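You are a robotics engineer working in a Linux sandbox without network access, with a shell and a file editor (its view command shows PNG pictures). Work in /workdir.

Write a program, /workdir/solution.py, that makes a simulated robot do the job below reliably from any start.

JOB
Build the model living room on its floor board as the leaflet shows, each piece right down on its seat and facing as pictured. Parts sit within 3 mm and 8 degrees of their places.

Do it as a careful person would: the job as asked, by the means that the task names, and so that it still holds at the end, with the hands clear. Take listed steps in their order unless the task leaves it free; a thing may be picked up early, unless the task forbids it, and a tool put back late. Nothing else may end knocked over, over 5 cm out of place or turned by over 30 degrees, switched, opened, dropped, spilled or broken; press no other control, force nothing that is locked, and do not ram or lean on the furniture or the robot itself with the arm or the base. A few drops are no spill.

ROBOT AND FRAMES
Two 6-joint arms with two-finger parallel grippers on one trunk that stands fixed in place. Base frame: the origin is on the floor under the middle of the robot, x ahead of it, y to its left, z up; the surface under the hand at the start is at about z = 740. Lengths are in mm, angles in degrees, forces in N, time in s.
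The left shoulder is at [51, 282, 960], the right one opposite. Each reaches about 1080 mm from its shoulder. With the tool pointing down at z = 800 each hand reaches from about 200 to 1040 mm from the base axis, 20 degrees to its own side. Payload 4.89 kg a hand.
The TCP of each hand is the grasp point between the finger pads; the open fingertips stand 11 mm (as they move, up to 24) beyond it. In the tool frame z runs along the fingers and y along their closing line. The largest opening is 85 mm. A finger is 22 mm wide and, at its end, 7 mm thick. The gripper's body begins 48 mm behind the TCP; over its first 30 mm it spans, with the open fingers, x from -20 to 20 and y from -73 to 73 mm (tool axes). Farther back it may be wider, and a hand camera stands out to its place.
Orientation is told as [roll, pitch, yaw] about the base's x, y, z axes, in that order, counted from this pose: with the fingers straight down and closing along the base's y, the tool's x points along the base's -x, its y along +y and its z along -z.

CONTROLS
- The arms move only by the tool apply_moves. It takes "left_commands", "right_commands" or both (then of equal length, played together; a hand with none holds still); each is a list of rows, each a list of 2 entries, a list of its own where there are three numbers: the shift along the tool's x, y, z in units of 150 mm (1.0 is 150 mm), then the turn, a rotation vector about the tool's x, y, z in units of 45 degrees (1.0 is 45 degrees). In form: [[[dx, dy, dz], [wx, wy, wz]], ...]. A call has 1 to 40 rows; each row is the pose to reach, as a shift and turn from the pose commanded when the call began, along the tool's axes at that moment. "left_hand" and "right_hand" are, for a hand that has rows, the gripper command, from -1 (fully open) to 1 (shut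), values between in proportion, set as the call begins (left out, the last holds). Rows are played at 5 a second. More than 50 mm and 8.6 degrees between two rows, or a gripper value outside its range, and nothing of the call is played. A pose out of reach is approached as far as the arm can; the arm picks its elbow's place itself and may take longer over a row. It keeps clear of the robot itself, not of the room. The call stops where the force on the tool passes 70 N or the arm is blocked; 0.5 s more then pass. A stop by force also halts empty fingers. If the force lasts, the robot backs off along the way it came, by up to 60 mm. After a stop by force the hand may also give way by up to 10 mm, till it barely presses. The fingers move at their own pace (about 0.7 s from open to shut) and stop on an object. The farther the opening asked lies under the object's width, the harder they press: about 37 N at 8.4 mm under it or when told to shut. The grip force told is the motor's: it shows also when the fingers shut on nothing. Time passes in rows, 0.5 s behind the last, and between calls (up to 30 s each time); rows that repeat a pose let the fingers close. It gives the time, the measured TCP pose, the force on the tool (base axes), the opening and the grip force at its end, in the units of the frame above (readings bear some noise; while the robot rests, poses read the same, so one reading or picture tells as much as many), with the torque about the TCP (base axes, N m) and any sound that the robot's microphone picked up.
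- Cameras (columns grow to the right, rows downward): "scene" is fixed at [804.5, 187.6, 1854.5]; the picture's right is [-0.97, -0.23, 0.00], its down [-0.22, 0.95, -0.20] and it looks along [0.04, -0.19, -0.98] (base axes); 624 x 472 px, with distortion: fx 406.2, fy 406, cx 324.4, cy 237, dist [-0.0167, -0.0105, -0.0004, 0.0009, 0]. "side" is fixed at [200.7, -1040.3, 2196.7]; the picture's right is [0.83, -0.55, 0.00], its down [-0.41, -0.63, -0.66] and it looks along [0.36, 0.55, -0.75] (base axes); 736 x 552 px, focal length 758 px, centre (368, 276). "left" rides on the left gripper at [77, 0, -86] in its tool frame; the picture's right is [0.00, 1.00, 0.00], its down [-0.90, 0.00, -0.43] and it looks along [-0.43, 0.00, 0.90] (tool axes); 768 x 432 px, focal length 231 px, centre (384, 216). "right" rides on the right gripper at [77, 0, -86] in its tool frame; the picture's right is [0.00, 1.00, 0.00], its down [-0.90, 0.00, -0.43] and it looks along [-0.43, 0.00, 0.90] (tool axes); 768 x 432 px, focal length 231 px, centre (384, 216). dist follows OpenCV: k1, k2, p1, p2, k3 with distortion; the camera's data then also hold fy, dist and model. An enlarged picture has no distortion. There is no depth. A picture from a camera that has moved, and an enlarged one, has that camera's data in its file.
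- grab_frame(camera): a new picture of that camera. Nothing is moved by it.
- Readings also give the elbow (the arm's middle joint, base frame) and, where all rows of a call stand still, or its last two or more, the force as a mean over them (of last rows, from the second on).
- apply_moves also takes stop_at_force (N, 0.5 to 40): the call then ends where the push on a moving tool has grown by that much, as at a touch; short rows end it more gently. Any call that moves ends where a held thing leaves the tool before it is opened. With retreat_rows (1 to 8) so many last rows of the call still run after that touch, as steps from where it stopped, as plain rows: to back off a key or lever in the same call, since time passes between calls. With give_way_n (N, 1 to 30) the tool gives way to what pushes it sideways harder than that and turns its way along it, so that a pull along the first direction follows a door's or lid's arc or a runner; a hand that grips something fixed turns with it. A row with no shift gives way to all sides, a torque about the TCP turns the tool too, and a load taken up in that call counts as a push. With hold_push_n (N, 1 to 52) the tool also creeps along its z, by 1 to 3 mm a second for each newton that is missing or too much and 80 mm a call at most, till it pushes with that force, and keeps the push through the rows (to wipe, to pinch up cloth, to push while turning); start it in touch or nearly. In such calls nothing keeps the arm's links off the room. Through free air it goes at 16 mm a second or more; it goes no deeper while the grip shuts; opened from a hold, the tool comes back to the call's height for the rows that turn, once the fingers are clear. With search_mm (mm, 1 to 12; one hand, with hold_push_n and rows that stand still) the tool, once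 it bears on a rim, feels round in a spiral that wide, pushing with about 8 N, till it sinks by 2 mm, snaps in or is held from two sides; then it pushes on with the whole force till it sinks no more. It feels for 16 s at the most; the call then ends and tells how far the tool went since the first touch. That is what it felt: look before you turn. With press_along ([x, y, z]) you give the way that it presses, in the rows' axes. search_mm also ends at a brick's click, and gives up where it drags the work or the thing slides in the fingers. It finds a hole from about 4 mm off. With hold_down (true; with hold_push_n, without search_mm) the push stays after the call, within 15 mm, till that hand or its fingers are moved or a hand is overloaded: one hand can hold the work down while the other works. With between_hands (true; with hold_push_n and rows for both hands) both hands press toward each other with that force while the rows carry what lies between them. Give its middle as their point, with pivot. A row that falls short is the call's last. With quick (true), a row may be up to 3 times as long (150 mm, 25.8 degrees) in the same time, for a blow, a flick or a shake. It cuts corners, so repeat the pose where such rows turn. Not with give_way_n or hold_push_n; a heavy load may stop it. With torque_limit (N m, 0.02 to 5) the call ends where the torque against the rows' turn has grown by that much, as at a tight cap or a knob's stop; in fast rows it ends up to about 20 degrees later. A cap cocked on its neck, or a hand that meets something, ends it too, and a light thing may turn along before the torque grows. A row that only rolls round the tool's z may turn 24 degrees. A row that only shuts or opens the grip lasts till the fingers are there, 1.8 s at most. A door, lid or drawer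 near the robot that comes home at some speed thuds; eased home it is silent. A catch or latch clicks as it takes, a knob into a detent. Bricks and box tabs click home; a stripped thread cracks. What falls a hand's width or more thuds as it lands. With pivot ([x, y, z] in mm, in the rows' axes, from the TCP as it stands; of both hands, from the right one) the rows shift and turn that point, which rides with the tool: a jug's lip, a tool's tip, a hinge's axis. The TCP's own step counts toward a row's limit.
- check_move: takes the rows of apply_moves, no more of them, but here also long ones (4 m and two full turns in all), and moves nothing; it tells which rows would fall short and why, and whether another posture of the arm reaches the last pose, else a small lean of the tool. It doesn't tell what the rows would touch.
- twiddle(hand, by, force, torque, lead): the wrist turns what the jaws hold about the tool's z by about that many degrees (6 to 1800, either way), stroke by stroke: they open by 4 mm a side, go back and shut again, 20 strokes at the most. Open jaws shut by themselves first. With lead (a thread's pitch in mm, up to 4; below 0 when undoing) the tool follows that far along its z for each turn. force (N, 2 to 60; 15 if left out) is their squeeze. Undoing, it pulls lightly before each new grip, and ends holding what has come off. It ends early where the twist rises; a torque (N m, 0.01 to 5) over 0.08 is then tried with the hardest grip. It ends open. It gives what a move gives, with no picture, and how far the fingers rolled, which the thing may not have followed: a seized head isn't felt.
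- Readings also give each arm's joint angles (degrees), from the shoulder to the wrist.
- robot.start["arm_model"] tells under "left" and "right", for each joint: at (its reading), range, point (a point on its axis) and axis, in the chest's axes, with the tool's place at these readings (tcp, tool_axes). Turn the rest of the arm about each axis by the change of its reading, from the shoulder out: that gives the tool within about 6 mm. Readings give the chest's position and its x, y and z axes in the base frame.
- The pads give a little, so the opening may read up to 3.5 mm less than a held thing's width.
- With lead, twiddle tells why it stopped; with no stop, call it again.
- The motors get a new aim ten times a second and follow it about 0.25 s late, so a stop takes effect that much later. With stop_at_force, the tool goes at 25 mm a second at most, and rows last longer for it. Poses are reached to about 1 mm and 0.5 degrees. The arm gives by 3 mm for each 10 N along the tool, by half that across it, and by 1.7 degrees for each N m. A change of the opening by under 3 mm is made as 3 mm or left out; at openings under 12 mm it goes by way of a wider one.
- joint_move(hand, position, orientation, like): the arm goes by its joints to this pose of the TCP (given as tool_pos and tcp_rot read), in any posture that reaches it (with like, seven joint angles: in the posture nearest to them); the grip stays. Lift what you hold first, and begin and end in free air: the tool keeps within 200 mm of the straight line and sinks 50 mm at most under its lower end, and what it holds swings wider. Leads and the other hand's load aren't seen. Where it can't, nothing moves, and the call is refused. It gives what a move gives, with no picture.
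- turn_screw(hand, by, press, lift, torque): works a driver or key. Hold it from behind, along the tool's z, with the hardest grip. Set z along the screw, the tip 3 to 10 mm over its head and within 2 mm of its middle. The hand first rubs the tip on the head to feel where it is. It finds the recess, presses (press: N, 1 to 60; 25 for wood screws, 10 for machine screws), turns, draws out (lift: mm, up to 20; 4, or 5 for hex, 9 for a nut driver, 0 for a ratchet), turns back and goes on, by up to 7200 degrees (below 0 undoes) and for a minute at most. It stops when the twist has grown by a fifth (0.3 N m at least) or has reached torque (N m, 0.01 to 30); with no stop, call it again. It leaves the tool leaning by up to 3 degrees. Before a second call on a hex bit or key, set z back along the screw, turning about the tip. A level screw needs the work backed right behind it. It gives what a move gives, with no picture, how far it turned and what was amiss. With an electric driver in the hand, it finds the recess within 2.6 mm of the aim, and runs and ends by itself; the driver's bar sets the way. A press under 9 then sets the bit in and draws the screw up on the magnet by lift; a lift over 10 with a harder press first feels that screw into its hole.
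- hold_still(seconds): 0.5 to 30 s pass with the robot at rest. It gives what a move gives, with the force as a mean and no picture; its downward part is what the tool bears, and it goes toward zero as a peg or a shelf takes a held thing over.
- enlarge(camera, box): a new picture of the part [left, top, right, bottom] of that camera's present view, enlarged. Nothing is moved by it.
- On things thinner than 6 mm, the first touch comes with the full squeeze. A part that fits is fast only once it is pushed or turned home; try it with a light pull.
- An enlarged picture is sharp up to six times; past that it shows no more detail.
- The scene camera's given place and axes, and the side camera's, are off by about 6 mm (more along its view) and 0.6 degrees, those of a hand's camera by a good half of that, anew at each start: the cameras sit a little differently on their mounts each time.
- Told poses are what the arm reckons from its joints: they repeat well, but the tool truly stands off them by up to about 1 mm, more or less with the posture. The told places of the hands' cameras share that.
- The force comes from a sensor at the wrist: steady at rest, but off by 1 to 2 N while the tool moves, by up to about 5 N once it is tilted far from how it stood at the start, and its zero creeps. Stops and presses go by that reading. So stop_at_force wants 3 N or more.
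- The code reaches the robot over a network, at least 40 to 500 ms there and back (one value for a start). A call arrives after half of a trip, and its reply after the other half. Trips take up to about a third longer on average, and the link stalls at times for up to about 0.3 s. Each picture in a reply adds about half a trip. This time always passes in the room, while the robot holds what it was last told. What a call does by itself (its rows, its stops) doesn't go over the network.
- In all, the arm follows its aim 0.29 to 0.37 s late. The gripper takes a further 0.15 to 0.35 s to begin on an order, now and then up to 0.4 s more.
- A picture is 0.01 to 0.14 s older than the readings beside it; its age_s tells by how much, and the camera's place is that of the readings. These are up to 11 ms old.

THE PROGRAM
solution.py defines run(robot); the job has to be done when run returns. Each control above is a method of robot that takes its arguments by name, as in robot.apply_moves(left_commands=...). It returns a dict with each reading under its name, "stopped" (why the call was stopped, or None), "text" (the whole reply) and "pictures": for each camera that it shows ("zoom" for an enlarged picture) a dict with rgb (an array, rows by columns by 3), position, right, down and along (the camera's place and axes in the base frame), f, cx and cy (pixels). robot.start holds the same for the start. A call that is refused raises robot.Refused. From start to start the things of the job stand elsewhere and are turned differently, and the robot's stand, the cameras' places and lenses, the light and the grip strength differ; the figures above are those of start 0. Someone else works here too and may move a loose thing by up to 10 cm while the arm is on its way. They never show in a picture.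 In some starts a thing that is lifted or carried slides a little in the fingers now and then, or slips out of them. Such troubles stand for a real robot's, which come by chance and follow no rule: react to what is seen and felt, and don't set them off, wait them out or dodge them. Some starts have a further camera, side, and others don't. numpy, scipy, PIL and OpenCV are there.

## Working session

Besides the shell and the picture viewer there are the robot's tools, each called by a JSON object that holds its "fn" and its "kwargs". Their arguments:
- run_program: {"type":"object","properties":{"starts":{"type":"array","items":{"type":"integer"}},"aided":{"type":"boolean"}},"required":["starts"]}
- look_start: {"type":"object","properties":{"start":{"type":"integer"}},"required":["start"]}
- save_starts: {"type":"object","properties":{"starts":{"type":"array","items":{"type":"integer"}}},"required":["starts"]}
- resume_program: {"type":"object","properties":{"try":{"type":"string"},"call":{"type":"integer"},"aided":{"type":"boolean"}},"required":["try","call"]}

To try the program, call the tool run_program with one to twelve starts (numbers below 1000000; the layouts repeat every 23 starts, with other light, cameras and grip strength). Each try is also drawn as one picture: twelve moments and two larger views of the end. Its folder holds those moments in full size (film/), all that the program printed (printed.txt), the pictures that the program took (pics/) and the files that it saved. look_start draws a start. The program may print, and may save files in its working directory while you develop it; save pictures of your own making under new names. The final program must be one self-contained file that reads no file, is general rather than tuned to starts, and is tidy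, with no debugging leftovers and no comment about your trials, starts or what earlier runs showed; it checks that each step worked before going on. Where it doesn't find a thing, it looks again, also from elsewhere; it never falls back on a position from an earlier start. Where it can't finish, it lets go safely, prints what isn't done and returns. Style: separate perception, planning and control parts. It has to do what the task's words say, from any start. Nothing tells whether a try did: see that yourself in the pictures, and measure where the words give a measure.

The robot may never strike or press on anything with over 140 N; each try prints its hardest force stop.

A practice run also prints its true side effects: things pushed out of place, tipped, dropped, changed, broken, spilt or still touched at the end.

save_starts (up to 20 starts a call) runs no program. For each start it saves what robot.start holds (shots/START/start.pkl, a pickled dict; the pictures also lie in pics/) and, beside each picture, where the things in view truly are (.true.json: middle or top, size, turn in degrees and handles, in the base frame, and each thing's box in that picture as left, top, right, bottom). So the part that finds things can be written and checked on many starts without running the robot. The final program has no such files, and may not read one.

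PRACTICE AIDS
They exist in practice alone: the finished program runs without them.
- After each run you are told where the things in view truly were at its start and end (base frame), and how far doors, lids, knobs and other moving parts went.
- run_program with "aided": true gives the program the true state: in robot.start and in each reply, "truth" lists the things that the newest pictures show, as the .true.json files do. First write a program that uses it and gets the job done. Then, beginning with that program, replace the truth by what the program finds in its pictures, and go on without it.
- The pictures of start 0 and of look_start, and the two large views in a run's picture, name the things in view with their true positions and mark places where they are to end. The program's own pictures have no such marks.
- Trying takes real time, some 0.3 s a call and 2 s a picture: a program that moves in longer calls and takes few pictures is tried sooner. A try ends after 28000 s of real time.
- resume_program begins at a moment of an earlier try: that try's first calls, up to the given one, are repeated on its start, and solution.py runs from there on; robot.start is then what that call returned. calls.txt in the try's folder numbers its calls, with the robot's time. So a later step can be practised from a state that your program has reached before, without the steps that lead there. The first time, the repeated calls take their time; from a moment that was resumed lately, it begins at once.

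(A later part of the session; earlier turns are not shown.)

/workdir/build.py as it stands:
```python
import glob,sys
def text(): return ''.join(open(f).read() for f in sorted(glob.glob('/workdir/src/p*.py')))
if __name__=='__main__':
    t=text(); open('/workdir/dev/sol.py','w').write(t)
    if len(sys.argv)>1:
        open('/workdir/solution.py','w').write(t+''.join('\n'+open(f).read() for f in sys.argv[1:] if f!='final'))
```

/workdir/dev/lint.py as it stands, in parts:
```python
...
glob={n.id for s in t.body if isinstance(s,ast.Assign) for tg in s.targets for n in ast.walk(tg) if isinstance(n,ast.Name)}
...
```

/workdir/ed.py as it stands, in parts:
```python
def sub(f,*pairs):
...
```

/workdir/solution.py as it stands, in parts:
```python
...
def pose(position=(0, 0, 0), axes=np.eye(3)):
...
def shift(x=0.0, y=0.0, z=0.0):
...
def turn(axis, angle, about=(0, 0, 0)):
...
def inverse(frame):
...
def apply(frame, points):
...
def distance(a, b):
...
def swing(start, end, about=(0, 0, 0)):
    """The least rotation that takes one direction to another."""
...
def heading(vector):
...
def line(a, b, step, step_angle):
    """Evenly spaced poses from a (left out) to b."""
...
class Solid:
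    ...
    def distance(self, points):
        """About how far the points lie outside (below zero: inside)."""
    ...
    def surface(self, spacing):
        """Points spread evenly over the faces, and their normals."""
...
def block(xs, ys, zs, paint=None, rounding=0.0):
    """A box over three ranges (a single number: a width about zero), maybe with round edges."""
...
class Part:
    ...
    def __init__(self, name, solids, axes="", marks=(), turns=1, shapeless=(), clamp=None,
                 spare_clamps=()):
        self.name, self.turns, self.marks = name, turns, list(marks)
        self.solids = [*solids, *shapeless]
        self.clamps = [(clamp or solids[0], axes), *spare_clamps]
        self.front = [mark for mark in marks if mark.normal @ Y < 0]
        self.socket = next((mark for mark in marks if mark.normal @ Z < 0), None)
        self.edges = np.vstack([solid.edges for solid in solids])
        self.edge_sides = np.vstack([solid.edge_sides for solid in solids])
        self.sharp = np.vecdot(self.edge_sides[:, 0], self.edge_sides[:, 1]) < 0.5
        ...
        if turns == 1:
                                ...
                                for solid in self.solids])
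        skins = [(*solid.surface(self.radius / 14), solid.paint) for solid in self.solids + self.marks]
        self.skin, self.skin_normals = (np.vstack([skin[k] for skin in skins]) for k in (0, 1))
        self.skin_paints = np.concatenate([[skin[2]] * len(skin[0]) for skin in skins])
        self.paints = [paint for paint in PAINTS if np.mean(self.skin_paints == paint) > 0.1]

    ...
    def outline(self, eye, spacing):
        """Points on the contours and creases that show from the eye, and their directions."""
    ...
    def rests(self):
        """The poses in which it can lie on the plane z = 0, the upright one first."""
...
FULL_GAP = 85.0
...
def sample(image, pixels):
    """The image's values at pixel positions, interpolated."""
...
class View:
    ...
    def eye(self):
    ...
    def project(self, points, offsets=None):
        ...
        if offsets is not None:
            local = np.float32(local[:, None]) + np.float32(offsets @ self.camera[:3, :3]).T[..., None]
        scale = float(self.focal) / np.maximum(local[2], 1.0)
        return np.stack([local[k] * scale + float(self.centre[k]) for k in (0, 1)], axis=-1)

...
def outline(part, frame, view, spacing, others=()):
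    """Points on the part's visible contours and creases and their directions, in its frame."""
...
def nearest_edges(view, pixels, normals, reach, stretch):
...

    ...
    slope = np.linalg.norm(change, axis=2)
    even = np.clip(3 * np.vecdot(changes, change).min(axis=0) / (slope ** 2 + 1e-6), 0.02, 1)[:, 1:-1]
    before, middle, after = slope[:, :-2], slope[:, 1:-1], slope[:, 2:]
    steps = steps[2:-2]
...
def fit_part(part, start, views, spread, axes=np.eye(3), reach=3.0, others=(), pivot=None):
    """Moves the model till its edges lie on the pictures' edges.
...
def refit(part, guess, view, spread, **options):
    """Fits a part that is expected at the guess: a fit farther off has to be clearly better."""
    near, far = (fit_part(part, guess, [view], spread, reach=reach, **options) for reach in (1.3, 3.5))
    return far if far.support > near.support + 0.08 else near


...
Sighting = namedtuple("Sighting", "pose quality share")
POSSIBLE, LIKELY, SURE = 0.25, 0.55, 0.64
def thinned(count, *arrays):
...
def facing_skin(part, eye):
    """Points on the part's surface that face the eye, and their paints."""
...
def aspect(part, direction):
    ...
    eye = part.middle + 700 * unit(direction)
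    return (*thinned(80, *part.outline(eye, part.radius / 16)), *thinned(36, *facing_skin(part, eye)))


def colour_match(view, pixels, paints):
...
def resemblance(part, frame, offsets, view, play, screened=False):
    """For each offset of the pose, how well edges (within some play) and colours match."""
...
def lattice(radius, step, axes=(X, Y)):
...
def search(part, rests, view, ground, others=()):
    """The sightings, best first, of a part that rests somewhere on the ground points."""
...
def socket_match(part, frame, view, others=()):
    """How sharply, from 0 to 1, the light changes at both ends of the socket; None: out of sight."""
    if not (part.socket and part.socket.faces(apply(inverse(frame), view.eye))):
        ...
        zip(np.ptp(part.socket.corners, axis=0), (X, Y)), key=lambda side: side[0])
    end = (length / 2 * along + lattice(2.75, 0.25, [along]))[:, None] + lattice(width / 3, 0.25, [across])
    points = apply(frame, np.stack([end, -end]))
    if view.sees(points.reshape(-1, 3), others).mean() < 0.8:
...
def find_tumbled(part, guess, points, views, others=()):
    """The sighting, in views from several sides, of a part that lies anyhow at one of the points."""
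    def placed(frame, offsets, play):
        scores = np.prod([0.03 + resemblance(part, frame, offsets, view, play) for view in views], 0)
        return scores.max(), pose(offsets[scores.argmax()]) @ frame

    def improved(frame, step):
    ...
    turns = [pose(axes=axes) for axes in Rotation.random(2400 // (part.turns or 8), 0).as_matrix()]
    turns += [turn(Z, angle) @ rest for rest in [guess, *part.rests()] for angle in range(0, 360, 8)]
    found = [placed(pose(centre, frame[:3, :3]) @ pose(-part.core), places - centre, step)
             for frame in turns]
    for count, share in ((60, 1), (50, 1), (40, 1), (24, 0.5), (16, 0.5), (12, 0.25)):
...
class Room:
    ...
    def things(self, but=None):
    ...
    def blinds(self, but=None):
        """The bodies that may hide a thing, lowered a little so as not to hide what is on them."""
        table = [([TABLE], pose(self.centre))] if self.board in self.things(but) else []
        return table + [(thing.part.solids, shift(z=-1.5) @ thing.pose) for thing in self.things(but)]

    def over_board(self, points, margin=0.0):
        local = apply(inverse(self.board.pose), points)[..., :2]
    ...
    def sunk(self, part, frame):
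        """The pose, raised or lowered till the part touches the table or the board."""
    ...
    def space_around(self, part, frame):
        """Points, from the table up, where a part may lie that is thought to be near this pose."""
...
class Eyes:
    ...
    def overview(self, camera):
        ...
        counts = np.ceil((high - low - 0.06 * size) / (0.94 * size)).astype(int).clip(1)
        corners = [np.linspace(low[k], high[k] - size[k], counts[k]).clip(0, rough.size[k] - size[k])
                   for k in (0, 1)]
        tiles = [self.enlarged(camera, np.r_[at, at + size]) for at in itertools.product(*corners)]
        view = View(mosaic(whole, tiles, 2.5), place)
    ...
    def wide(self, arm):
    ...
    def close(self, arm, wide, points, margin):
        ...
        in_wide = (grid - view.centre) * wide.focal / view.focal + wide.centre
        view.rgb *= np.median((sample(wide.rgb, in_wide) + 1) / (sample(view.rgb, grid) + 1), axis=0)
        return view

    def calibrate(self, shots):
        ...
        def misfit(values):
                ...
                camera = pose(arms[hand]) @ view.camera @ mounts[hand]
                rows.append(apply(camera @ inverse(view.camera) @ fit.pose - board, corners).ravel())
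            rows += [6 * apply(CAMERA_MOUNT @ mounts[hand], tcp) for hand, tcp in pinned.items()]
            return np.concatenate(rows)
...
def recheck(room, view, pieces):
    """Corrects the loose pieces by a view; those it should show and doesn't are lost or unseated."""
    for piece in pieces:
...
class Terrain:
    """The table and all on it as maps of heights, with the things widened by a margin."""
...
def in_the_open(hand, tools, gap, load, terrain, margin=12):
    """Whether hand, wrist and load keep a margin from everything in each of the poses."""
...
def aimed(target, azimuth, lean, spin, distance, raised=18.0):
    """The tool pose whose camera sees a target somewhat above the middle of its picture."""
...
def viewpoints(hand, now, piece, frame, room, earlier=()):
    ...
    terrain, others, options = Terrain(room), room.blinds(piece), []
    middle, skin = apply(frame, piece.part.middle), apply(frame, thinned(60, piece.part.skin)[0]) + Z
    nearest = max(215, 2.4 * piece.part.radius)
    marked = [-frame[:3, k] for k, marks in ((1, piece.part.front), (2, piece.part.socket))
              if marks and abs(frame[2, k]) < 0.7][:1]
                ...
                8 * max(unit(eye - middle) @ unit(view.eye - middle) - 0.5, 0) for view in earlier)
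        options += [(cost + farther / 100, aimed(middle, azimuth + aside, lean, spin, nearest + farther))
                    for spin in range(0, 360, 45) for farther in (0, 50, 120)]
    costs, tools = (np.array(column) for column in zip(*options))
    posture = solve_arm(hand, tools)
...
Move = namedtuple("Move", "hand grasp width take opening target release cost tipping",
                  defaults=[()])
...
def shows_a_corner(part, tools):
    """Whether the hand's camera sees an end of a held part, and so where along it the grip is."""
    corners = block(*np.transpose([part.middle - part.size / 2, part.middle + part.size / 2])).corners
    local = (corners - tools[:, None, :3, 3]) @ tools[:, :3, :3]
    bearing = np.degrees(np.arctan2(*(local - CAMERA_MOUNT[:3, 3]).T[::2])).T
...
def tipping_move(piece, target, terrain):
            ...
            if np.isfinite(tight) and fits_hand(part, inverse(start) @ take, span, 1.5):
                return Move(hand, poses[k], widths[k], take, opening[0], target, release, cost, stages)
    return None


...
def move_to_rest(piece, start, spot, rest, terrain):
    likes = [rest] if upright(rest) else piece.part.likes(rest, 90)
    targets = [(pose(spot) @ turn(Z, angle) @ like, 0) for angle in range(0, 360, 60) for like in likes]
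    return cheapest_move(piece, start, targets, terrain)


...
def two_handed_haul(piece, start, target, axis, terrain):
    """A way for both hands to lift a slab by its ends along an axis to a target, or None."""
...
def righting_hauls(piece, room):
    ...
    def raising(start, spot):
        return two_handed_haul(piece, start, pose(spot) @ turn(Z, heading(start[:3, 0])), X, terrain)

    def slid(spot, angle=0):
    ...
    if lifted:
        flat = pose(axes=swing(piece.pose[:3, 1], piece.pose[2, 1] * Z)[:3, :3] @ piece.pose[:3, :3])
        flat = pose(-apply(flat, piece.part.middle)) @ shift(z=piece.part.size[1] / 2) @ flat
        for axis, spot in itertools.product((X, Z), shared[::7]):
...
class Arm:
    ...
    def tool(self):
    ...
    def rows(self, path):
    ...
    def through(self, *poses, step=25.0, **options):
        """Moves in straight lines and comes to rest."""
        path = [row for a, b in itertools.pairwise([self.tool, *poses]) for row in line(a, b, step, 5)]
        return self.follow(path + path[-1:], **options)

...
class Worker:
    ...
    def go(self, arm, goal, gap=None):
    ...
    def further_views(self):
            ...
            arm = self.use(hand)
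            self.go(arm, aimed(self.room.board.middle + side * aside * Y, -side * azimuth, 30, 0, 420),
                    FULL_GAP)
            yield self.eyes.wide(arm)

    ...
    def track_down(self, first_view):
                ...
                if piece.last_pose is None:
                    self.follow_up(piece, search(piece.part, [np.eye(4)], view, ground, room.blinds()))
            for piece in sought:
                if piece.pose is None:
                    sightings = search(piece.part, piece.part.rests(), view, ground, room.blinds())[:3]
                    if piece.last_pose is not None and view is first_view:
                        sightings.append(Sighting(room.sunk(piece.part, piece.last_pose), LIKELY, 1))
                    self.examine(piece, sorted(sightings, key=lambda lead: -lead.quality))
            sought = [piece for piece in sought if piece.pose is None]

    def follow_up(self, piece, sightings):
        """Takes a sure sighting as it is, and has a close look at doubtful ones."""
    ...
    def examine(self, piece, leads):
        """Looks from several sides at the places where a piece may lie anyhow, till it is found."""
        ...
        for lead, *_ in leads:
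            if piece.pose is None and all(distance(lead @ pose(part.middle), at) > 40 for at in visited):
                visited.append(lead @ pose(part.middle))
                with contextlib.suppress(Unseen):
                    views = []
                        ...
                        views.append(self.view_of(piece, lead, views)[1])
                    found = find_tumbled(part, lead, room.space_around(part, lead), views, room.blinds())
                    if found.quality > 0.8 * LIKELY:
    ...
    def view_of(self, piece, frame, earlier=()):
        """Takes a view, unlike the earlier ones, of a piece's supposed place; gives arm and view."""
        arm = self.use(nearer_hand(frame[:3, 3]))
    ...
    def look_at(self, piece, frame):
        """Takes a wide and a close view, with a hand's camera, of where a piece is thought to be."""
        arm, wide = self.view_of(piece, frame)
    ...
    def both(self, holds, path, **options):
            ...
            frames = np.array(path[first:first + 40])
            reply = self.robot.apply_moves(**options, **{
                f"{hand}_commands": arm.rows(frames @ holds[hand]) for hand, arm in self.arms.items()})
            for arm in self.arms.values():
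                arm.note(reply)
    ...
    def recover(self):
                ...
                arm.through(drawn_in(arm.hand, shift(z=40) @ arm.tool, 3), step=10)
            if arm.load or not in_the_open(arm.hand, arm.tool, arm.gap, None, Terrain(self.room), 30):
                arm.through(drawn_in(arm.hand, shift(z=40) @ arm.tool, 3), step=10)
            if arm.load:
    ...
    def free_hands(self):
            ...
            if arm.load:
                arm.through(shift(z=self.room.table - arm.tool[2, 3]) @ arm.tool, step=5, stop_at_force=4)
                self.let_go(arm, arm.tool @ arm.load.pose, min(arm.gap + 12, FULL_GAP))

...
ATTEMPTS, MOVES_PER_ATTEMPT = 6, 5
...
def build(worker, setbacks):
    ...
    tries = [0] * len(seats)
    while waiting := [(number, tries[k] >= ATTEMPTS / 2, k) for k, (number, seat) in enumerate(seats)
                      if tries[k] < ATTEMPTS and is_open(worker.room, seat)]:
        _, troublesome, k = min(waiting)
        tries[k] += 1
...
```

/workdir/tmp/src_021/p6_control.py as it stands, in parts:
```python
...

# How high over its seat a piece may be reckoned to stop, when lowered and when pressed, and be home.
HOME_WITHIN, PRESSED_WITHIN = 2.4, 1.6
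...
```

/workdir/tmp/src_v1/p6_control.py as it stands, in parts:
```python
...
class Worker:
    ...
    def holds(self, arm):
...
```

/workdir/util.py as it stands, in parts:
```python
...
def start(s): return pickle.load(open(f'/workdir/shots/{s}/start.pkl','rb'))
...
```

```bash
cd /workdir && cat > tmp/e1.py <<'EOF'
from ed import *
sub('p2','''        skins = [(*solid.surface(self.radius / 14), solid.paint) for solid in self.solids + self.marks]
''','''        skins = [(*solid.surface(self.radius / 14), solid.paint)
                 for solid in self.solids + self.marks]
''')
sub('p4a',
'''            local = np.float32(local[:, None]) + np.float32(offsets @ self.camera[:3, :3]).T[..., None]
''','''            shifts = np.float32(offsets @ self.camera[:3, :3]).T
            local = np.float32(local[:, None]) + shifts[..., None]
''',
'''    even = np.clip(3 * np.vecdot(changes, change).min(axis=0) / (slope ** 2 + 1e-6), 0.02, 1)[:, 1:-1]
''','''    weakest = np.vecdot(changes, change).min(axis=0)
    even = np.clip(3 * weakest / (slope ** 2 + 1e-6), 0.02, 1)[:, 1:-1]
''',
'''    near, far = (fit_part(part, guess, [view], spread, reach=reach, **options) for reach in (1.3, 3.5))
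''','''    near, far = (fit_part(part, guess, [view], spread, reach=reach, **options)
                 for reach in (1.3, 3.5))
''',
'''    return (*thinned(80, *part.outline(eye, part.radius / 16)), *thinned(36, *facing_skin(part, eye)))
''','''    return (*thinned(80, *part.outline(eye, part.radius / 16)),
            *thinned(36, *facing_skin(part, eye)))
''',
'''"""How sharply, from 0 to 1, the light changes at both ends of the socket; None: out of sight."""''',
'''"""How sharply, from 0 to 1, the light changes at the socket's ends; None: out of sight."""''',
'''    end = (length / 2 * along + lattice(2.75, 0.25, [along]))[:, None] + lattice(width / 3, 0.25, [across])
''','''    lengthwise = length / 2 * along + lattice(2.75, 0.25, [along])
    end = lengthwise[:, None] + lattice(width / 3, 0.25, [across])
''',
'''"""The sighting, in views from several sides, of a part that lies anyhow at one of the points."""''',
'''"""The sighting, in several views, of a part that lies anyhow at one of the points."""''',
'''        scores = np.prod([0.03 + resemblance(part, frame, offsets, view, play) for view in views], 0)
''','''        scores = np.prod([0.03 + resemblance(part, frame, offsets, view, play)
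                          for view in views], axis=0)
''',
'''    turns += [turn(Z, angle) @ rest for rest in [guess, *part.rests()] for angle in range(0, 360, 8)]
''','''    turns += [turn(Z, angle) @ rest
              for rest in [guess, *part.rests()] for angle in range(0, 360, 8)]
''')
sub('p4b',
'''        return table + [(thing.part.solids, shift(z=-1.5) @ thing.pose) for thing in self.things(but)]
''','''        return table + [(thing.part.solids, shift(z=-1.5) @ thing.pose)
                        for thing in self.things(but)]
''',
'''        corners = [np.linspace(low[k], high[k] - size[k], counts[k]).clip(0, rough.size[k] - size[k])
                   for k in (0, 1)]
''','''        last, limit = high - size, rough.size - size
        corners = [np.linspace(low[k], last[k], counts[k]).clip(0, limit[k]) for k in (0, 1)]
''',
'''        view.rgb *= np.median((sample(wide.rgb, in_wide) + 1) / (sample(view.rgb, grid) + 1), axis=0)
''','''        gains = (sample(wide.rgb, in_wide) + 1) / (sample(view.rgb, grid) + 1)
        view.rgb *= np.median(gains, axis=0)
''',
'''                rows.append(apply(camera @ inverse(view.camera) @ fit.pose - board, corners).ravel())
''','''                seen = camera @ inverse(view.camera) @ fit.pose
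                rows.append(apply(seen - board, corners).ravel())
''',
'''"""Corrects the loose pieces by a view; those it should show and doesn't are lost or unseated."""''',
'''"""Corrects loose pieces by a view; those it should show and doesn't are lost or unseated."""''')
sub('p5',
'''    middle, skin = apply(frame, piece.part.middle), apply(frame, thinned(60, piece.part.skin)[0]) + Z
    nearest = max(215, 2.4 * piece.part.radius)
''','''    middle, nearest = apply(frame, piece.part.middle), max(215, 2.4 * piece.part.radius)
    skin = apply(frame, thinned(60, piece.part.skin)[0]) + Z
''',
'''        options += [(cost + farther / 100, aimed(middle, azimuth + aside, lean, spin, nearest + farther))
                    for spin in range(0, 360, 45) for farther in (0, 50, 120)]
''','''        options += [(cost + back / 100, aimed(middle, azimuth + aside, lean, spin, nearest + back))
                    for spin in range(0, 360, 45) for back in (0, 50, 120)]
''',
'''    corners = block(*np.transpose([part.middle - part.size / 2, part.middle + part.size / 2])).corners
''','''    corners = part.middle + block(*part.size).corners
''',
'''                return Move(hand, poses[k], widths[k], take, opening[0], target, release, cost, stages)
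''','''                return Move(hand, poses[k], widths[k], take, opening[0], target, release, cost,
                            stages)
''',
'''    targets = [(pose(spot) @ turn(Z, angle) @ like, 0) for angle in range(0, 360, 60) for like in likes]
''','''    targets = [(pose(spot) @ turn(Z, angle) @ like, 0)
               for angle in range(0, 360, 60) for like in likes]
''',
'''        return two_handed_haul(piece, start, pose(spot) @ turn(Z, heading(start[:3, 0])), X, terrain)
''','''        standing = pose(spot) @ turn(Z, heading(start[:3, 0]))
        return two_handed_haul(piece, start, standing, X, terrain)
''',
'''        flat = pose(axes=swing(piece.pose[:3, 1], piece.pose[2, 1] * Z)[:3, :3] @ piece.pose[:3, :3])
''','''        flat = swing(piece.pose[:3, 1], piece.pose[2, 1] * Z) @ piece.pose
''')
sub('p6',
'''# How high over its seat a piece may be reckoned to stop, when lowered and when pressed, and be home.''',
'''# How high over its seat a piece that is home may seem to stop, when lowered and when pressed.''',
'''        path = [row for a, b in itertools.pairwise([self.tool, *poses]) for row in line(a, b, step, 5)]
''','''        legs = itertools.pairwise([self.tool, *poses])
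        path = [row for start, end in legs for row in line(start, end, step, 5)]
'''.replace('legs','stretches'),
'''            self.go(arm, aimed(self.room.board.middle + side * aside * Y, -side * azimuth, 30, 0, 420),
                    FULL_GAP)
''','''            target = self.room.board.middle + side * aside * Y
            self.go(arm, aimed(target, -side * azimuth, 30, 0, 420), FULL_GAP)
''',
'''                    self.follow_up(piece, search(piece.part, [np.eye(4)], view, ground, room.blinds()))
''','''                    sightings = search(piece.part, [np.eye(4)], view, ground, room.blinds())
                    self.follow_up(piece, sightings)
''',
'''                    sightings = search(piece.part, piece.part.rests(), view, ground, room.blinds())[:3]
                    if piece.last_pose is not None and view is first_view:
                        sightings.append(Sighting(room.sunk(piece.part, piece.last_pose), LIKELY, 1))
                    self.examine(piece, sorted(sightings, key=lambda lead: -lead.quality))
''','''                    leads = search(piece.part, piece.part.rests(), view, ground, room.blinds())[:3]
                    if piece.last_pose is not None and view is first_view:
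                        leads.append(Sighting(room.sunk(piece.part, piece.last_pose), LIKELY, 1))
                    self.examine(piece, sorted(leads, key=lambda lead: -lead.quality))
''',
'''            if piece.pose is None and all(distance(lead @ pose(part.middle), at) > 40 for at in visited):
                visited.append(lead @ pose(part.middle))
''','''            middle, space = lead @ pose(part.middle), room.space_around(part, lead)
            if piece.pose is None and all(distance(middle, other) > 40 for other in visited):
                visited.append(middle)
''',
'''find_tumbled(part, lead, room.space_around(part, lead), views, room.blinds())''',
'''find_tumbled(part, lead, space, views, room.blinds())''',
'''"""Takes a view, unlike the earlier ones, of a piece's supposed place; gives arm and view."""''',
'''"""Takes a view, unlike earlier ones, of a piece's supposed place; gives arm and view."""''',
'''"""Takes a wide and a close view, with a hand's camera, of where a piece is thought to be."""''',
'''"""Takes a wide and a close view, from a hand, of where a piece is thought to be."""''',
'''            reply = self.robot.apply_moves(**options, **{
                f"{hand}_commands": arm.rows(frames @ holds[hand]) for hand, arm in self.arms.items()})
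''','''            commands = {f"{hand}_commands": arm.rows(frames @ holds[hand])
                        for hand, arm in self.arms.items()}
            reply = self.robot.apply_moves(**commands, **options)
''',
'''            if arm.load or not in_the_open(arm.hand, arm.tool, arm.gap, None, Terrain(self.room), 30):
''','''            terrain = Terrain(self.room)
            if arm.load or not in_the_open(arm.hand, arm.tool, arm.gap, None, terrain, 30):
''',
'''                arm.through(shift(z=self.room.table - arm.tool[2, 3]) @ arm.tool, step=5, stop_at_force=4)
''','''                lowest = shift(z=self.room.table - arm.tool[2, 3]) @ arm.tool
                arm.through(lowest, step=5, stop_at_force=4)
''')
sub('p7','''    while waiting := [(number, tries[k] >= ATTEMPTS / 2, k) for k, (number, seat) in enumerate(seats)
''','''    while waiting := [(number, tries[k] >= ATTEMPTS / 2, k)
                      for k, (number, seat) in enumerate(seats)
''')
import glob,re
for i,f in enumerate(sorted(glob.glob('/workdir/src/p*.py'))):
    s=open(f).read().strip('\n')+'\n'
    s=re.sub(r'\n{4,}','\n\n\n',s)
    open(f,'w').write(('\n\n' if i else '')+s)
EOF
PYTHONPATH=. python3 tmp/e1.py && python3 build.py final && awk 'length>100{print FILENAME":"FNR": "$0}' solution.py; cd dev && python3 lint.py; cat pl.py | head -60
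```

```text
never used: set()
long lines 0 lines 2700
from dv import *
def room_of(s):
    r=Room(); r.leaflet.pose,sh,r.board.pose=pickle.load(open('/workdir/dev/leaf.pkl','rb'))[s%23]; T=tposes(s)+[(LAMP_SHADE,sh)]
    r.centre=r.board.pose[:3,3].copy()
    for p in r.pieces:
        for i,(q,F) in enumerate(T):
            if q is p.part: p.pose=T.pop(i)[1]; break
    return r
def desc(m,p):
    a,b=solve_arm(m.hand,m.take),solve_arm(m.hand,m.target@m.grasp); tip=apply(m.grasp,fingertip(m.width)*Z)
    return f'{m.hand[0]} w{m.width:.0f} o{m.opening:.0f}/{m.release:.0f} tilt{np.degrees(np.arccos(-m.grasp[2,2])):.0f} tip{tip.round(1)} skew{angle_between(m.take,p.pose@m.grasp):.0f} lean{np.degrees(np.arccos(min(1,m.target[2,2]))):.0f} sl{a.slack:.0f}/{b.slack:.0f} j6 {a.joints[5]:.0f}/{b.joints[5]:.0f} c{m.cost:.1f}'+(f' pull{distance(m.take,m.tipping[-1][0]):.0f} span{m.tipping[0][1]:.0f} n{len(m.tipping)}' if m.tipping else '')
if __name__=='__main__':
  V='-v' in sys.argv
  if V:
    for p in PARTS.values(): t=time.time(); print(p.name,len(grasps(p,False).costs),len(p.rests()),len(p.cloud),round(time.time()-t,1),end='; ')
  for s in [int(a) for a in sys.argv[1:] if a!='-v']:
    r=room_of(s); t0=time.time(); out=''
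    for seat in sum(STEPS,[]):
        p=min((p for p in r.pieces if p.part is seat.part and p.seat is None and p.pose is not None),key=lambda p:distance(p.pose,r.seat_pose(seat)),default=None)
        if p is None:
            p=next(p for p in r.pieces if p.part is seat.part and p.seat is None); p.pose=r.seat_pose(seat); p.seat=seat; continue
        for k in range(5):
            t=time.time(); m,fin=plan(p,r.seat_pose(seat),r)
            if m is None:
                b=in_the_way(p,r,r.seat_pose(seat) if fin else None); m=b and clearing_move(b,r)
                if not m: out+=f'\n  {p.part.name} NO PLAN {fin} {p.pose[:2,3]} {b and b.part.name}'; break
                out+=f'\n  {p.part.name} CLEAR {b.part.name} {m.target[:2,3].round()} {desc(m,b)} {time.time()-t:.0f}s'; b.pose=m.target; continue
            ro=route(m.hand,drawn_in(m.hand,shift(z=HOVER)@m.take,1),gate(m.hand,m.target@m.grasp,m.width,Load(p,inverse(m.grasp),m.width),Terrain(r,p)),m.width,Load(p,inverse(m.grasp),m.width),Terrain(r,p))
            if V or not fin or ro is None or (m.cost>5 and p.part not in WALLS): out+=f'\n  {p.part.name} {"" if fin else m.target[:2,3].round()} {desc(m,p)} rows {ro and len(ro)} {time.time()-t:.0f}s'
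            p.pose=m.target
            if fin: break
        p.pose=r.seat_pose(seat); p.seat=seat
    print('start',s,f'{time.time()-t0:.0f}s',out,flush=True)
```

```bash
cd /workdir && python3 build.py final && wc -l solution.py && tail -22 solution.py && nproc && free -g | head -2 && cd dev && (for s in 3 17 15 16 22 21; do timeout 550 python3 pl.py $s > ../tmp/pl_$s.txt 2>&1 & done; wait; cut -c1-170 ../tmp/pl_{3,17,15,16,22,21}.txt)
```

```text
2700 solution.py
        try:
            attempt(worker, seats[k][1], wary=not troublesome)
        except setbacks as setback:
            print(f"{seats[k][1].part.name}: {setback}")
            regroup(worker, setbacks)


def run(robot):
    worker, setbacks = Worker(robot), (Setback, robot.Refused, ValueError)
    try:
        worker.get_bearings()
        for _ in range(2):
            build(worker, setbacks)
            regroup(worker, setbacks)
            if all(piece.seat is not None for piece in worker.room.pieces):
                break
    except setbacks as setback:
        print(f"Giving up: {setback}")
    with contextlib.suppress(*setbacks):
        worker.free_hands()
    missing = [piece.part.name for piece in worker.room.pieces if piece.seat is None]
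    print(f"Not in place: {', '.join(missing)}." if missing else "The model is built.")
2
               total        used        free      shared  buff/cache   available
Mem:               3           0           3           0           0           3
start 3 126s 
  seat cushion CLEAR window wall [656. 257.] l w20 o46/31 tilt0 tip[-12.    0.   87.3] skew20 lean0 sl12/299 j6 -94/-88 c1.2 pull23 span28 n8 19s
  seat cushion [626.  47.] l w42 o60/53 tilt0 tip[-19.5   0.    3.4] skew5 lean0 sl4/261 j6 93/110 c5.6 rows 18 6s
  sideboard [ 626. -343.] r w32 o38/43 tilt0 tip[ 0.   0.  58.8] skew2 lean0 sl27/350 j6 -95/-6 c5.0 rows 15 39s
  fireplace wall [ 746. -493.] r w20 o43/31 tilt0 tip[ 0.   0.  93.3] skew16 lean0 sl8/224 j6 84/73 c1.0 pull20 span25 n7 rows 13 3s
start 17 110s 
  seat cushion [774. 224.] l w59 o77/70 tilt0 tip[-0.  -0.   3.4] skew0 lean0 sl99/187 j6 17/-40 c2.8 rows 7 11s
  seat cushion  r w42 o60/53 tilt5 tip[18.   0.   3.4] skew0 lean0 sl5/36 j6 -11/-78 c5.4 rows 12 3s
  fireplace wall [ 804. -406.] r w20 o45/31 tilt0 tip[ 0.   0.  93.3] skew28 lean0 sl4/169 j6 102/81 c2.0 pull32 span27 n11 rows 13 9s
  window wall [864. 284.] l w20 o47/31 tilt0 tip[-12.    0.   87.3] skew24 lean0 sl8/102 j6 -85/-91 c1.6 pull25 span29 n9 rows 9 12s
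start 15 114s 
  seat cushion [712. 222.] l w42 o60/53 tilt0 tip[1.5 0.  3.4] skew0 lean0 sl13/247 j6 -70/-84 c2.8 rows 12 10s
  sofa back [862. 252.] l w14 o38/25 tilt0 tip[ 9.   0.  13.4] skew12 lean0 sl11/104 j6 -115/-87 c0.7 pull4 span20 n6 rows 7 11s
  fireplace wall [ 712. -408.] r w20 o46/31 tilt0 tip[36.   0.  93.3] skew30 lean0 sl5/261 j6 95/76 c2.9 pull36 span28 n12 rows 17 11s
  window wall [862. 282.] l w20 o49/31 tilt0 tip[12.   0.  87.3] skew32 lean0 sl5/100 j6 83/91 c2.5 pull34 span31 n12 rows 9 12s
start 16 111s 
  sofa back [865. 254.] l w14 o35/25 tilt0 tip[ 0.   0.  10.4] skew6 lean0 sl12/104 j6 -94/-88 c0.3 pull1 span17 n3 rows 5 9s
  fireplace wall [ 745. -406.] r w20 o46/31 tilt0 tip[ 0.   0.  93.3] skew30 lean0 sl9/228 j6 65/80 c2.1 pull32 span28 n11 rows 17 10s
  window wall [865. 284.] l w20 o48/31 tilt0 tip[-12.    0.   87.3] skew28 lean0 sl6/101 j6 -91/-91 c2.0 pull32 span30 n11 rows 8 13s
start 22 122s 
  seat cushion [656. 318.] l w59 o77/70 tilt0 tip[-0.  -0.   3.4] skew0 lean0 sl67/325 j6 25/-3 c2.4 rows 12 18s
  trunk [ 866. -552.] r w30 o48/41 tilt20 tip[18.   0.   9.1] skew3 lean0 sl4/83 j6 80/63 c3.8 rows 7 30s
  sideboard [ 776. -522.] r w32 o51/43 tilt0 tip[-18.    0.   40.8] skew2 lean0 sl10/182 j6 -98/-18 c0.5 pull2 span33 n2 rows 14 11s
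  fireplace wall [ 746. -492.] r w20 o44/31 tilt0 tip[ 0.   0.  93.3] skew20 lean0 sl5/224 j6 88/73 c1.4 pull23 span26 n8 rows 14 3s
  window wall [866. 288.] l w20 o45/31 tilt0 tip[-12.    0.   87.3] skew16 lean0 sl6/101 j6 -98/-91 c1.0 pull20 span27 n7 rows 7 4s
start 21 107s 
  sideboard [ 808. -276.] r w32 o53/43 tilt0 tip[ 0.   0.  40.8] skew6 lean0 sl12/162 j6 -97/1 c0.2 pull3 span35 n3 rows 13 9s
  fireplace wall [ 688. -306.] r w20 o46/31 tilt0 tip[ 0.   0.  93.3] skew30 lean0 sl6/275 j6 89/88 c2.3 pull36 span28 n12 rows 18 9s
  window wall [868. 384.] l w20 o51/31 tilt0 tip[-12.    0.   87.3] skew38 lean0 sl6/107 j6 -90/-98 c3.1 pull40 span33 n14 rows 10 12s
```

{"fn": "run_program", "kwargs": {"starts": [61,62,68,90,78,72]}}

```text
start 61: the program ran to its end; ended at 935 s after 511 calls; force stops 0; side effects: none; picture: runs/021_start61/film.png
truly, at the start (base frame, mm): model window wall middle [1092.0, 268.0, 797.0], turned -99.0 degrees; model fireplace wall middle [1098.0, -372.0, 797.0], turned -102.0 degrees; model sofa base middle [741.0, 222.0, 759.0], turned -75.0 degrees; model sofa arm middle [771.0, 375.0, 753.0], turned -107.0 degrees; model seat cushion middle [854.0, 187.0, 746.0], turned -104.0 degrees; model sofa arm middle [896.0, 263.0, 753.0], turned -71.0 degrees; model seat cushion middle [936.0, 162.0, 746.0], turned -78.0 degrees; model sofa back middle [1012.0, 254.0, 761.0], turned -117.0 degrees; model coffee table middle [748.0, -381.0, 760.0], turned -73.0 degrees; model sideboard middle [963.0, -352.0, 775.0], turned -90.0 degrees; model armchair middle [680.0, -503.0, 766.0], turned -119.0 degrees; model trunk middle [1013.0, -451.0, 755.0], turned -84.0 degrees; model pouffe middle [849.0, -308.0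, 755.0], turned -70.0 degrees; model side table middle [832.0, -415.0, 762.0], turned -98.0 degrees; model tree middle [907.0, -499.0, 772.0], turned -75.0 degrees; model lamp stand middle [911.0, -340.0, 788.0], turned -98.0 degrees
truly, at the end (base frame, mm): model window wall middle [980.0, -6.0, 817.0], turned -90.0 degrees; model fireplace wall middle [977.0, -183.0, 817.0], turned -91.0 degrees; model sofa base middle [895.0, -30.0, 774.0], turned -90.0 degrees; model sofa arm middle [895.0, 39.0, 801.0], turned -90.0 degrees; model seat cushion middle [888.0, 1.0, 794.0], turned -90.0 degrees; model sofa arm middle [895.0, -99.0, 801.0], turned -90.0 degrees; model seat cushion middle [888.0, -60.0, 794.0], turned -90.0 degrees; model sofa back middle [917.0, -30.0, 809.0], turned -90.0 degrees; model coffee table middle [797.0, -30.0, 775.0], turned -90.0 degrees; model sideboard middle [805.0, -232.0, 795.0], turned -180.0 degrees; model armchair middle [830.0, -150.0, 786.0], turned -180.0 degrees; model trunk middle [757.0, -140.0, 775.0], turned -90.0 degrees; model pouffe middle [795.0, 70.0, 775.0], turned -70.0 degrees; model side table middle [910.0, -147.0, 782.0], turned -97.0 degrees; model tree middle [920.0, -225.0, 792.0], turned -68.0 degrees; model lamp stand middle [920.0, 78.0, 808.0], turned -91.0 degrees
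trunk: stopped in row 4 (right hand): the held thing left the tool; the commanded pose is now the measured one
The model is built.

start 62: the program ran to its end; ended at 775 s after 427 calls; force stops 0; side effects: none; picture: runs/021_start62/film.png
truly, at the start (base frame, mm): model window wall middle [1076.0, 259.0, 797.0], turned -92.0 degrees; model fireplace wall middle [1084.0, -374.0, 797.0], turned -70.0 degrees; model sofa base middle [647.0, 161.0, 759.0], turned -129.0 degrees; model sofa arm middle [873.0, 329.0, 753.0], turned -75.0 degrees; model seat cushion middle [801.0, 162.0, 746.0], turned -90.0 degrees; model sofa arm middle [770.0, 320.0, 753.0], turned -89.0 degrees; model seat cushion middle [890.0, 210.0, 746.0], turned -67.0 degrees; model sofa back middle [983.0, 246.0, 761.0], turned -96.0 degrees; model coffee table middle [732.0, -387.0, 760.0], turned -100.0 degrees; model sideboard middle [970.0, -384.0, 775.0], turned -98.0 degrees; model armchair middle [628.0, -364.0, 766.0], turned -110.0 degrees; model trunk middle [984.0, -522.0, 755.0], turned -105.0 degrees; model pouffe middle [852.0, -317.0, 755.0], turned -99.0 degrees; model side table middle [830.0, -413.0, 762.0], turned -130.0 degrees; model tree middle [809.0, -506.0, 772.0], turned -126.0 degrees; model lamp stand middle [910.0, -325.0, 788.0], turned -90.0 degrees
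truly, at the end (base frame, mm): model window wall middle [980.0, -6.0, 817.0], turned -90.0 degrees; model fireplace wall middle [977.0, -183.0, 817.0], turned -90.0 degrees; model sofa base middle [895.0, -30.0, 774.0], turned -90.0 degrees; model sofa arm middle [895.0, -99.0, 801.0], turned -90.0 degrees; model seat cushion middle [888.0, -60.0, 794.0], turned -90.0 degrees; model sofa arm middle [895.0, 39.0, 801.0], turned -90.0 degrees; model seat cushion middle [887.0, 1.0, 794.0], turned -90.0 degrees; model sofa back middle [917.0, -30.0, 809.0], turned -90.0 degrees; model coffee table middle [797.0, -30.0, 775.0], turned -90.0 degrees; model sideboard middle [805.0, -232.0, 795.0], turned 180.0 degrees; model armchair middle [830.0, -150.0, 786.0], turned -180.0 degrees; model trunk middle [757.0, -140.0, 775.0], turned -90.0 degrees; model pouffe middle [795.0, 70.0, 775.0], turned -98.0 degrees; model side table middle [910.0, -147.0, 782.0], turned -129.0 degrees; model tree middle [920.0, -225.0, 792.0], turned -126.0 degrees; model lamp stand middle [920.0, 78.0, 808.0], turned -90.0 degrees
The model is built.

start 68: the program ran to its end; ended at 1031 s after 551 calls; force stops 0; side effects: none; picture: runs/021_start68/film.png
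truly, at the start (base frame, mm): model window wall middle [1029.0, 272.0, 797.0], turned -98.0 degrees; model fireplace wall middle [1055.0, -408.0, 797.0], turned -95.0 degrees; model sofa base middle [654.0, 168.0, 759.0], turned -76.0 degrees; model sofa arm middle [847.0, 338.0, 753.0], turned -114.0 degrees; model seat cushion middle [753.0, 184.0, 746.0], turned -126.0 degrees; model sofa arm middle [783.0, 276.0, 753.0], turned -120.0 degrees; model seat cushion middle [893.0, 212.0, 746.0], turned -70.0 degrees; model sofa back middle [925.0, 355.0, 761.0], turned -76.0 degrees; model coffee table middle [734.0, -381.0, 760.0], turned -91.0 degrees; model sideboard middle [978.0, -348.0, 775.0], turned -85.0 degrees; model armchair middle [638.0, -384.0, 766.0], turned -94.0 degrees; model trunk middle [996.0, -459.0, 755.0], turned -98.0 degrees; model pouffe middle [809.0, -299.0, 755.0], turned -86.0 degrees; model side table middle [830.0, -415.0, 762.0], turned -89.0 degrees; model tree middle [819.0, -356.0, 772.0], turned -109.0 degrees; model lamp stand middle [915.0, -342.0, 788.0], turned -104.0 degrees
truly, at the end (base frame, mm): model window wall middle [980.0, -6.0, 817.0], turned -90.0 degrees; model fireplace wall middle [977.0, -183.0, 817.0], turned -90.0 degrees; model sofa base middle [895.0, -30.0, 774.0], turned -90.0 degrees; model sofa arm middle [895.0, 39.0, 801.0], turned -90.0 degrees; model seat cushion middle [888.0, -60.0, 794.0], turned -90.0 degrees; model sofa arm middle [895.0, -99.0, 801.0], turned -90.0 degrees; model seat cushion middle [888.0, 1.0, 794.0], turned -90.0 degrees; model sofa back middle [917.0, -30.0, 809.0], turned -90.0 degrees; model coffee table middle [797.0, -30.0, 775.0], turned -90.0 degrees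; model sideboard middle [805.0, -232.0, 795.0], turned -180.0 degrees; model armchair middle [830.0, -150.0, 786.0], turned 180.0 degrees; model trunk middle [757.0, -140.0, 775.0], turned -90.0 degrees; model pouffe middle [795.0, 70.0, 775.0], turned -86.0 degrees; model side table middle [910.0, -147.0, 782.0], turned -90.0 degrees; model tree middle [920.0, -225.0, 792.0], turned -109.0 degrees; model lamp stand middle [920.0, 78.0, 808.0], turned -90.0 degrees
seat cushion: it has been moved
seat cushion: there is no room to grip it
seat cushion: there is no room to grip it
seat cushion: there is no room to grip it
The model is built.

start 90: the program ran to its end; ended at 816 s after 424 calls; force stops 0; side effects: none; picture: runs/021_start90/film.png
truly, at the start (base frame, mm): model window wall middle [1120.0, 370.0, 797.0], turned -85.0 degrees; model fireplace wall middle [1085.0, -297.0, 797.0], turned -90.0 degrees; model sofa base middle [670.0, 238.0, 759.0], turned -94.0 degrees; model sofa arm middle [856.0, 344.0, 753.0], turned -116.0 degrees; model seat cushion middle [765.0, 319.0, 746.0], turned -100.0 degrees; model sofa arm middle [783.0, 416.0, 753.0], turned -56.0 degrees; model seat cushion middle [937.0, 325.0, 746.0], turned -102.0 degrees; model sofa back middle [940.0, 456.0, 761.0], turned -77.0 degrees; model coffee table middle [771.0, -272.0, 760.0], turned -86.0 degrees; model sideboard middle [986.0, -276.0, 775.0], turned -83.0 degrees; model armchair middle [648.0, -361.0, 766.0], turned -103.0 degrees; model trunk middle [977.0, -373.0, 755.0], turned -85.0 degrees; model pouffe middle [856.0, -205.0, 755.0], turned -86.0 degrees; model side table middle [839.0, -275.0, 762.0], turned -97.0 degrees; model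 tree middle [889.0, -403.0, 772.0], turned -110.0 degrees; model lamp stand middle [927.0, -258.0, 788.0], turned -96.0 degrees
truly, at the end (base frame, mm): model window wall middle [980.0, 94.0, 817.0], turned -90.0 degrees; model fireplace wall middle [977.0, -83.0, 817.0], turned -90.0 degrees; model sofa base middle [895.0, 70.0, 774.0], turned -90.0 degrees; model sofa arm middle [895.0, 1.0, 801.0], turned -90.0 degrees; model seat cushion middle [887.0, 100.0, 794.0], turned -90.0 degrees; model sofa arm middle [896.0, 140.0, 801.0], turned -90.0 degrees; model seat cushion middle [887.0, 40.0, 794.0], turned -90.0 degrees; model sofa back middle [917.0, 70.0, 809.0], turned -90.0 degrees; model coffee table middle [797.0, 70.0, 775.0], turned -90.0 degrees; model sideboard middle [805.0, -132.0, 795.0], turned 180.0 degrees; model armchair middle [830.0, -50.0, 786.0], turned -180.0 degrees; model trunk middle [757.0, -40.0, 775.0], turned -90.0 degrees; model pouffe middle [795.0, 170.0, 775.0], turned -87.0 degrees; model side table middle [910.0, -47.0, 782.0], turned -97.0 degrees; model tree middle [920.0, -125.0, 792.0], turned -109.0 degrees; model lamp stand middle [920.0, 178.0, 808.0], turned -89.0 degrees
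The model is built.

start 78: the program ran to its end; ended at 932 s after 481 calls; force stops 0; side effects: none; picture: runs/021_start78/film.png
truly, at the start (base frame, mm): model window wall middle [1089.0, 294.0, 797.0], turned -121.0 degrees; model fireplace wall middle [1038.0, -402.0, 797.0], turned -90.0 degrees; model sofa base middle [649.0, 141.0, 759.0], turned -119.0 degrees; model sofa arm middle [866.0, 333.0, 753.0], turned -112.0 degrees; model seat cushion middle [821.0, 209.0, 746.0], turned -99.0 degrees; model sofa arm middle [769.0, 316.0, 753.0], turned -112.0 degrees; model seat cushion middle [938.0, 204.0, 746.0], turned -81.0 degrees; model sofa back middle [951.0, 346.0, 761.0], turned -102.0 degrees; model coffee table middle [652.0, -325.0, 760.0], turned -95.0 degrees; model sideboard middle [985.0, -381.0, 775.0], turned -94.0 degrees; model armchair middle [703.0, -483.0, 766.0], turned -109.0 degrees; model trunk middle [907.0, -524.0, 755.0], turned -101.0 degrees; model pouffe middle [730.0, -309.0, 755.0], turned -77.0 degrees; model side table middle [800.0, -420.0, 762.0], turned -87.0 degrees; model tree middle [817.0, -498.0, 772.0], turned -104.0 degrees; model lamp stand middle [854.0, -330.0, 788.0], turned -88.0 degrees
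truly, at the end (base frame, mm): model window wall middle [980.0, -6.0, 817.0], turned -90.0 degrees; model fireplace wall middle [977.0, -183.0, 817.0], turned -90.0 degrees; model sofa base middle [895.0, -30.0, 774.0], turned -90.0 degrees; model sofa arm middle [895.0, -99.0, 801.0], turned 90.0 degrees; model seat cushion middle [888.0, 0.0, 794.0], turned -90.0 degrees; model sofa arm middle [896.0, 39.0, 801.0], turned -90.0 degrees; model seat cushion middle [887.0, -60.0, 794.0], turned -90.0 degrees; model sofa back middle [917.0, -30.0, 809.0], turned -90.0 degrees; model coffee table middle [797.0, -30.0, 775.0], turned -90.0 degrees; model sideboard middle [805.0, -232.0, 795.0], turned 180.0 degrees; model armchair middle [830.0, -150.0, 786.0], turned -180.0 degrees; model trunk middle [757.0, -140.0, 775.0], turned -90.0 degrees; model pouffe middle [795.0, 70.0, 775.0], turned -77.0 degrees; model side table middle [910.0, -147.0, 782.0], turned -87.0 degrees; model tree middle [920.0, -225.0, 792.0], turned -105.0 degrees; model lamp stand middle [920.0, 78.0, 808.0], turned -89.0 degrees
sofa arm: it has been moved
The model is built.

start 72: the program ran to its end; ended at 799 s after 480 calls; force stops 0; side effects: none; picture: runs/021_start72/film.png
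truly, at the start (base frame, mm): model window wall middle [1035.0, 234.0, 797.0], turned -96.0 degrees; model fireplace wall middle [1034.0, -361.0, 797.0], turned -89.0 degrees; model sofa base middle [700.0, 256.0, 759.0], turned -125.0 degrees; model sofa arm middle [837.0, 337.0, 753.0], turned -101.0 degrees; model seat cushion middle [830.0, 236.0, 746.0], turned -91.0 degrees; model sofa arm middle [888.0, 179.0, 753.0], turned -88.0 degrees; model seat cushion middle [969.0, 152.0, 746.0], turned -94.0 degrees; model sofa back middle [918.0, 316.0, 761.0], turned -105.0 degrees; model coffee table middle [671.0, -285.0, 760.0], turned -73.0 degrees; model sideboard middle [963.0, -358.0, 775.0], turned -90.0 degrees; model armchair middle [759.0, -475.0, 766.0], turned -73.0 degrees; model trunk middle [976.0, -459.0, 755.0], turned -122.0 degrees; model pouffe middle [823.0, -310.0, 755.0], turned -102.0 degrees; model side table middle [802.0, -386.0, 762.0], turned -61.0 degrees; model tree middle [836.0, -479.0, 772.0], turned -97.0 degrees; model lamp stand middle [905.0, -305.0, 788.0], turned -115.0 degrees
truly, at the end (base frame, mm): model window wall middle [980.0, -6.0, 817.0], turned -90.0 degrees; model fireplace wall middle [977.0, -183.0, 817.0], turned -90.0 degrees; model sofa base middle [895.0, -30.0, 774.0], turned -90.0 degrees; model sofa arm middle [894.0, 39.0, 801.0], turned -90.0 degrees; model seat cushion middle [887.0, -60.0, 794.0], turned -90.0 degrees; model sofa arm middle [895.0, -100.0, 801.0], turned -90.0 degrees; model seat cushion middle [887.0, 0.0, 794.0], turned -90.0 degrees; model sofa back middle [916.0, -31.0, 809.0], turned -90.0 degrees; model coffee table middle [797.0, -30.0, 775.0], turned -90.0 degrees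; model sideboard middle [805.0, -232.0, 795.0], turned -180.0 degrees; model armchair middle [830.0, -150.0, 786.0], turned 180.0 degrees; model trunk middle [757.0, -140.0, 775.0], turned -90.0 degrees; model pouffe middle [795.0, 70.0, 775.0], turned -103.0 degrees; model side table middle [910.0, -147.0, 782.0], turned -61.0 degrees; model tree middle [920.0, -225.0, 792.0], turned -97.0 degrees; model lamp stand middle [920.0, 78.0, 808.0], turned -89.0 degrees
seat cushion: it has been moved
The model is built.
```

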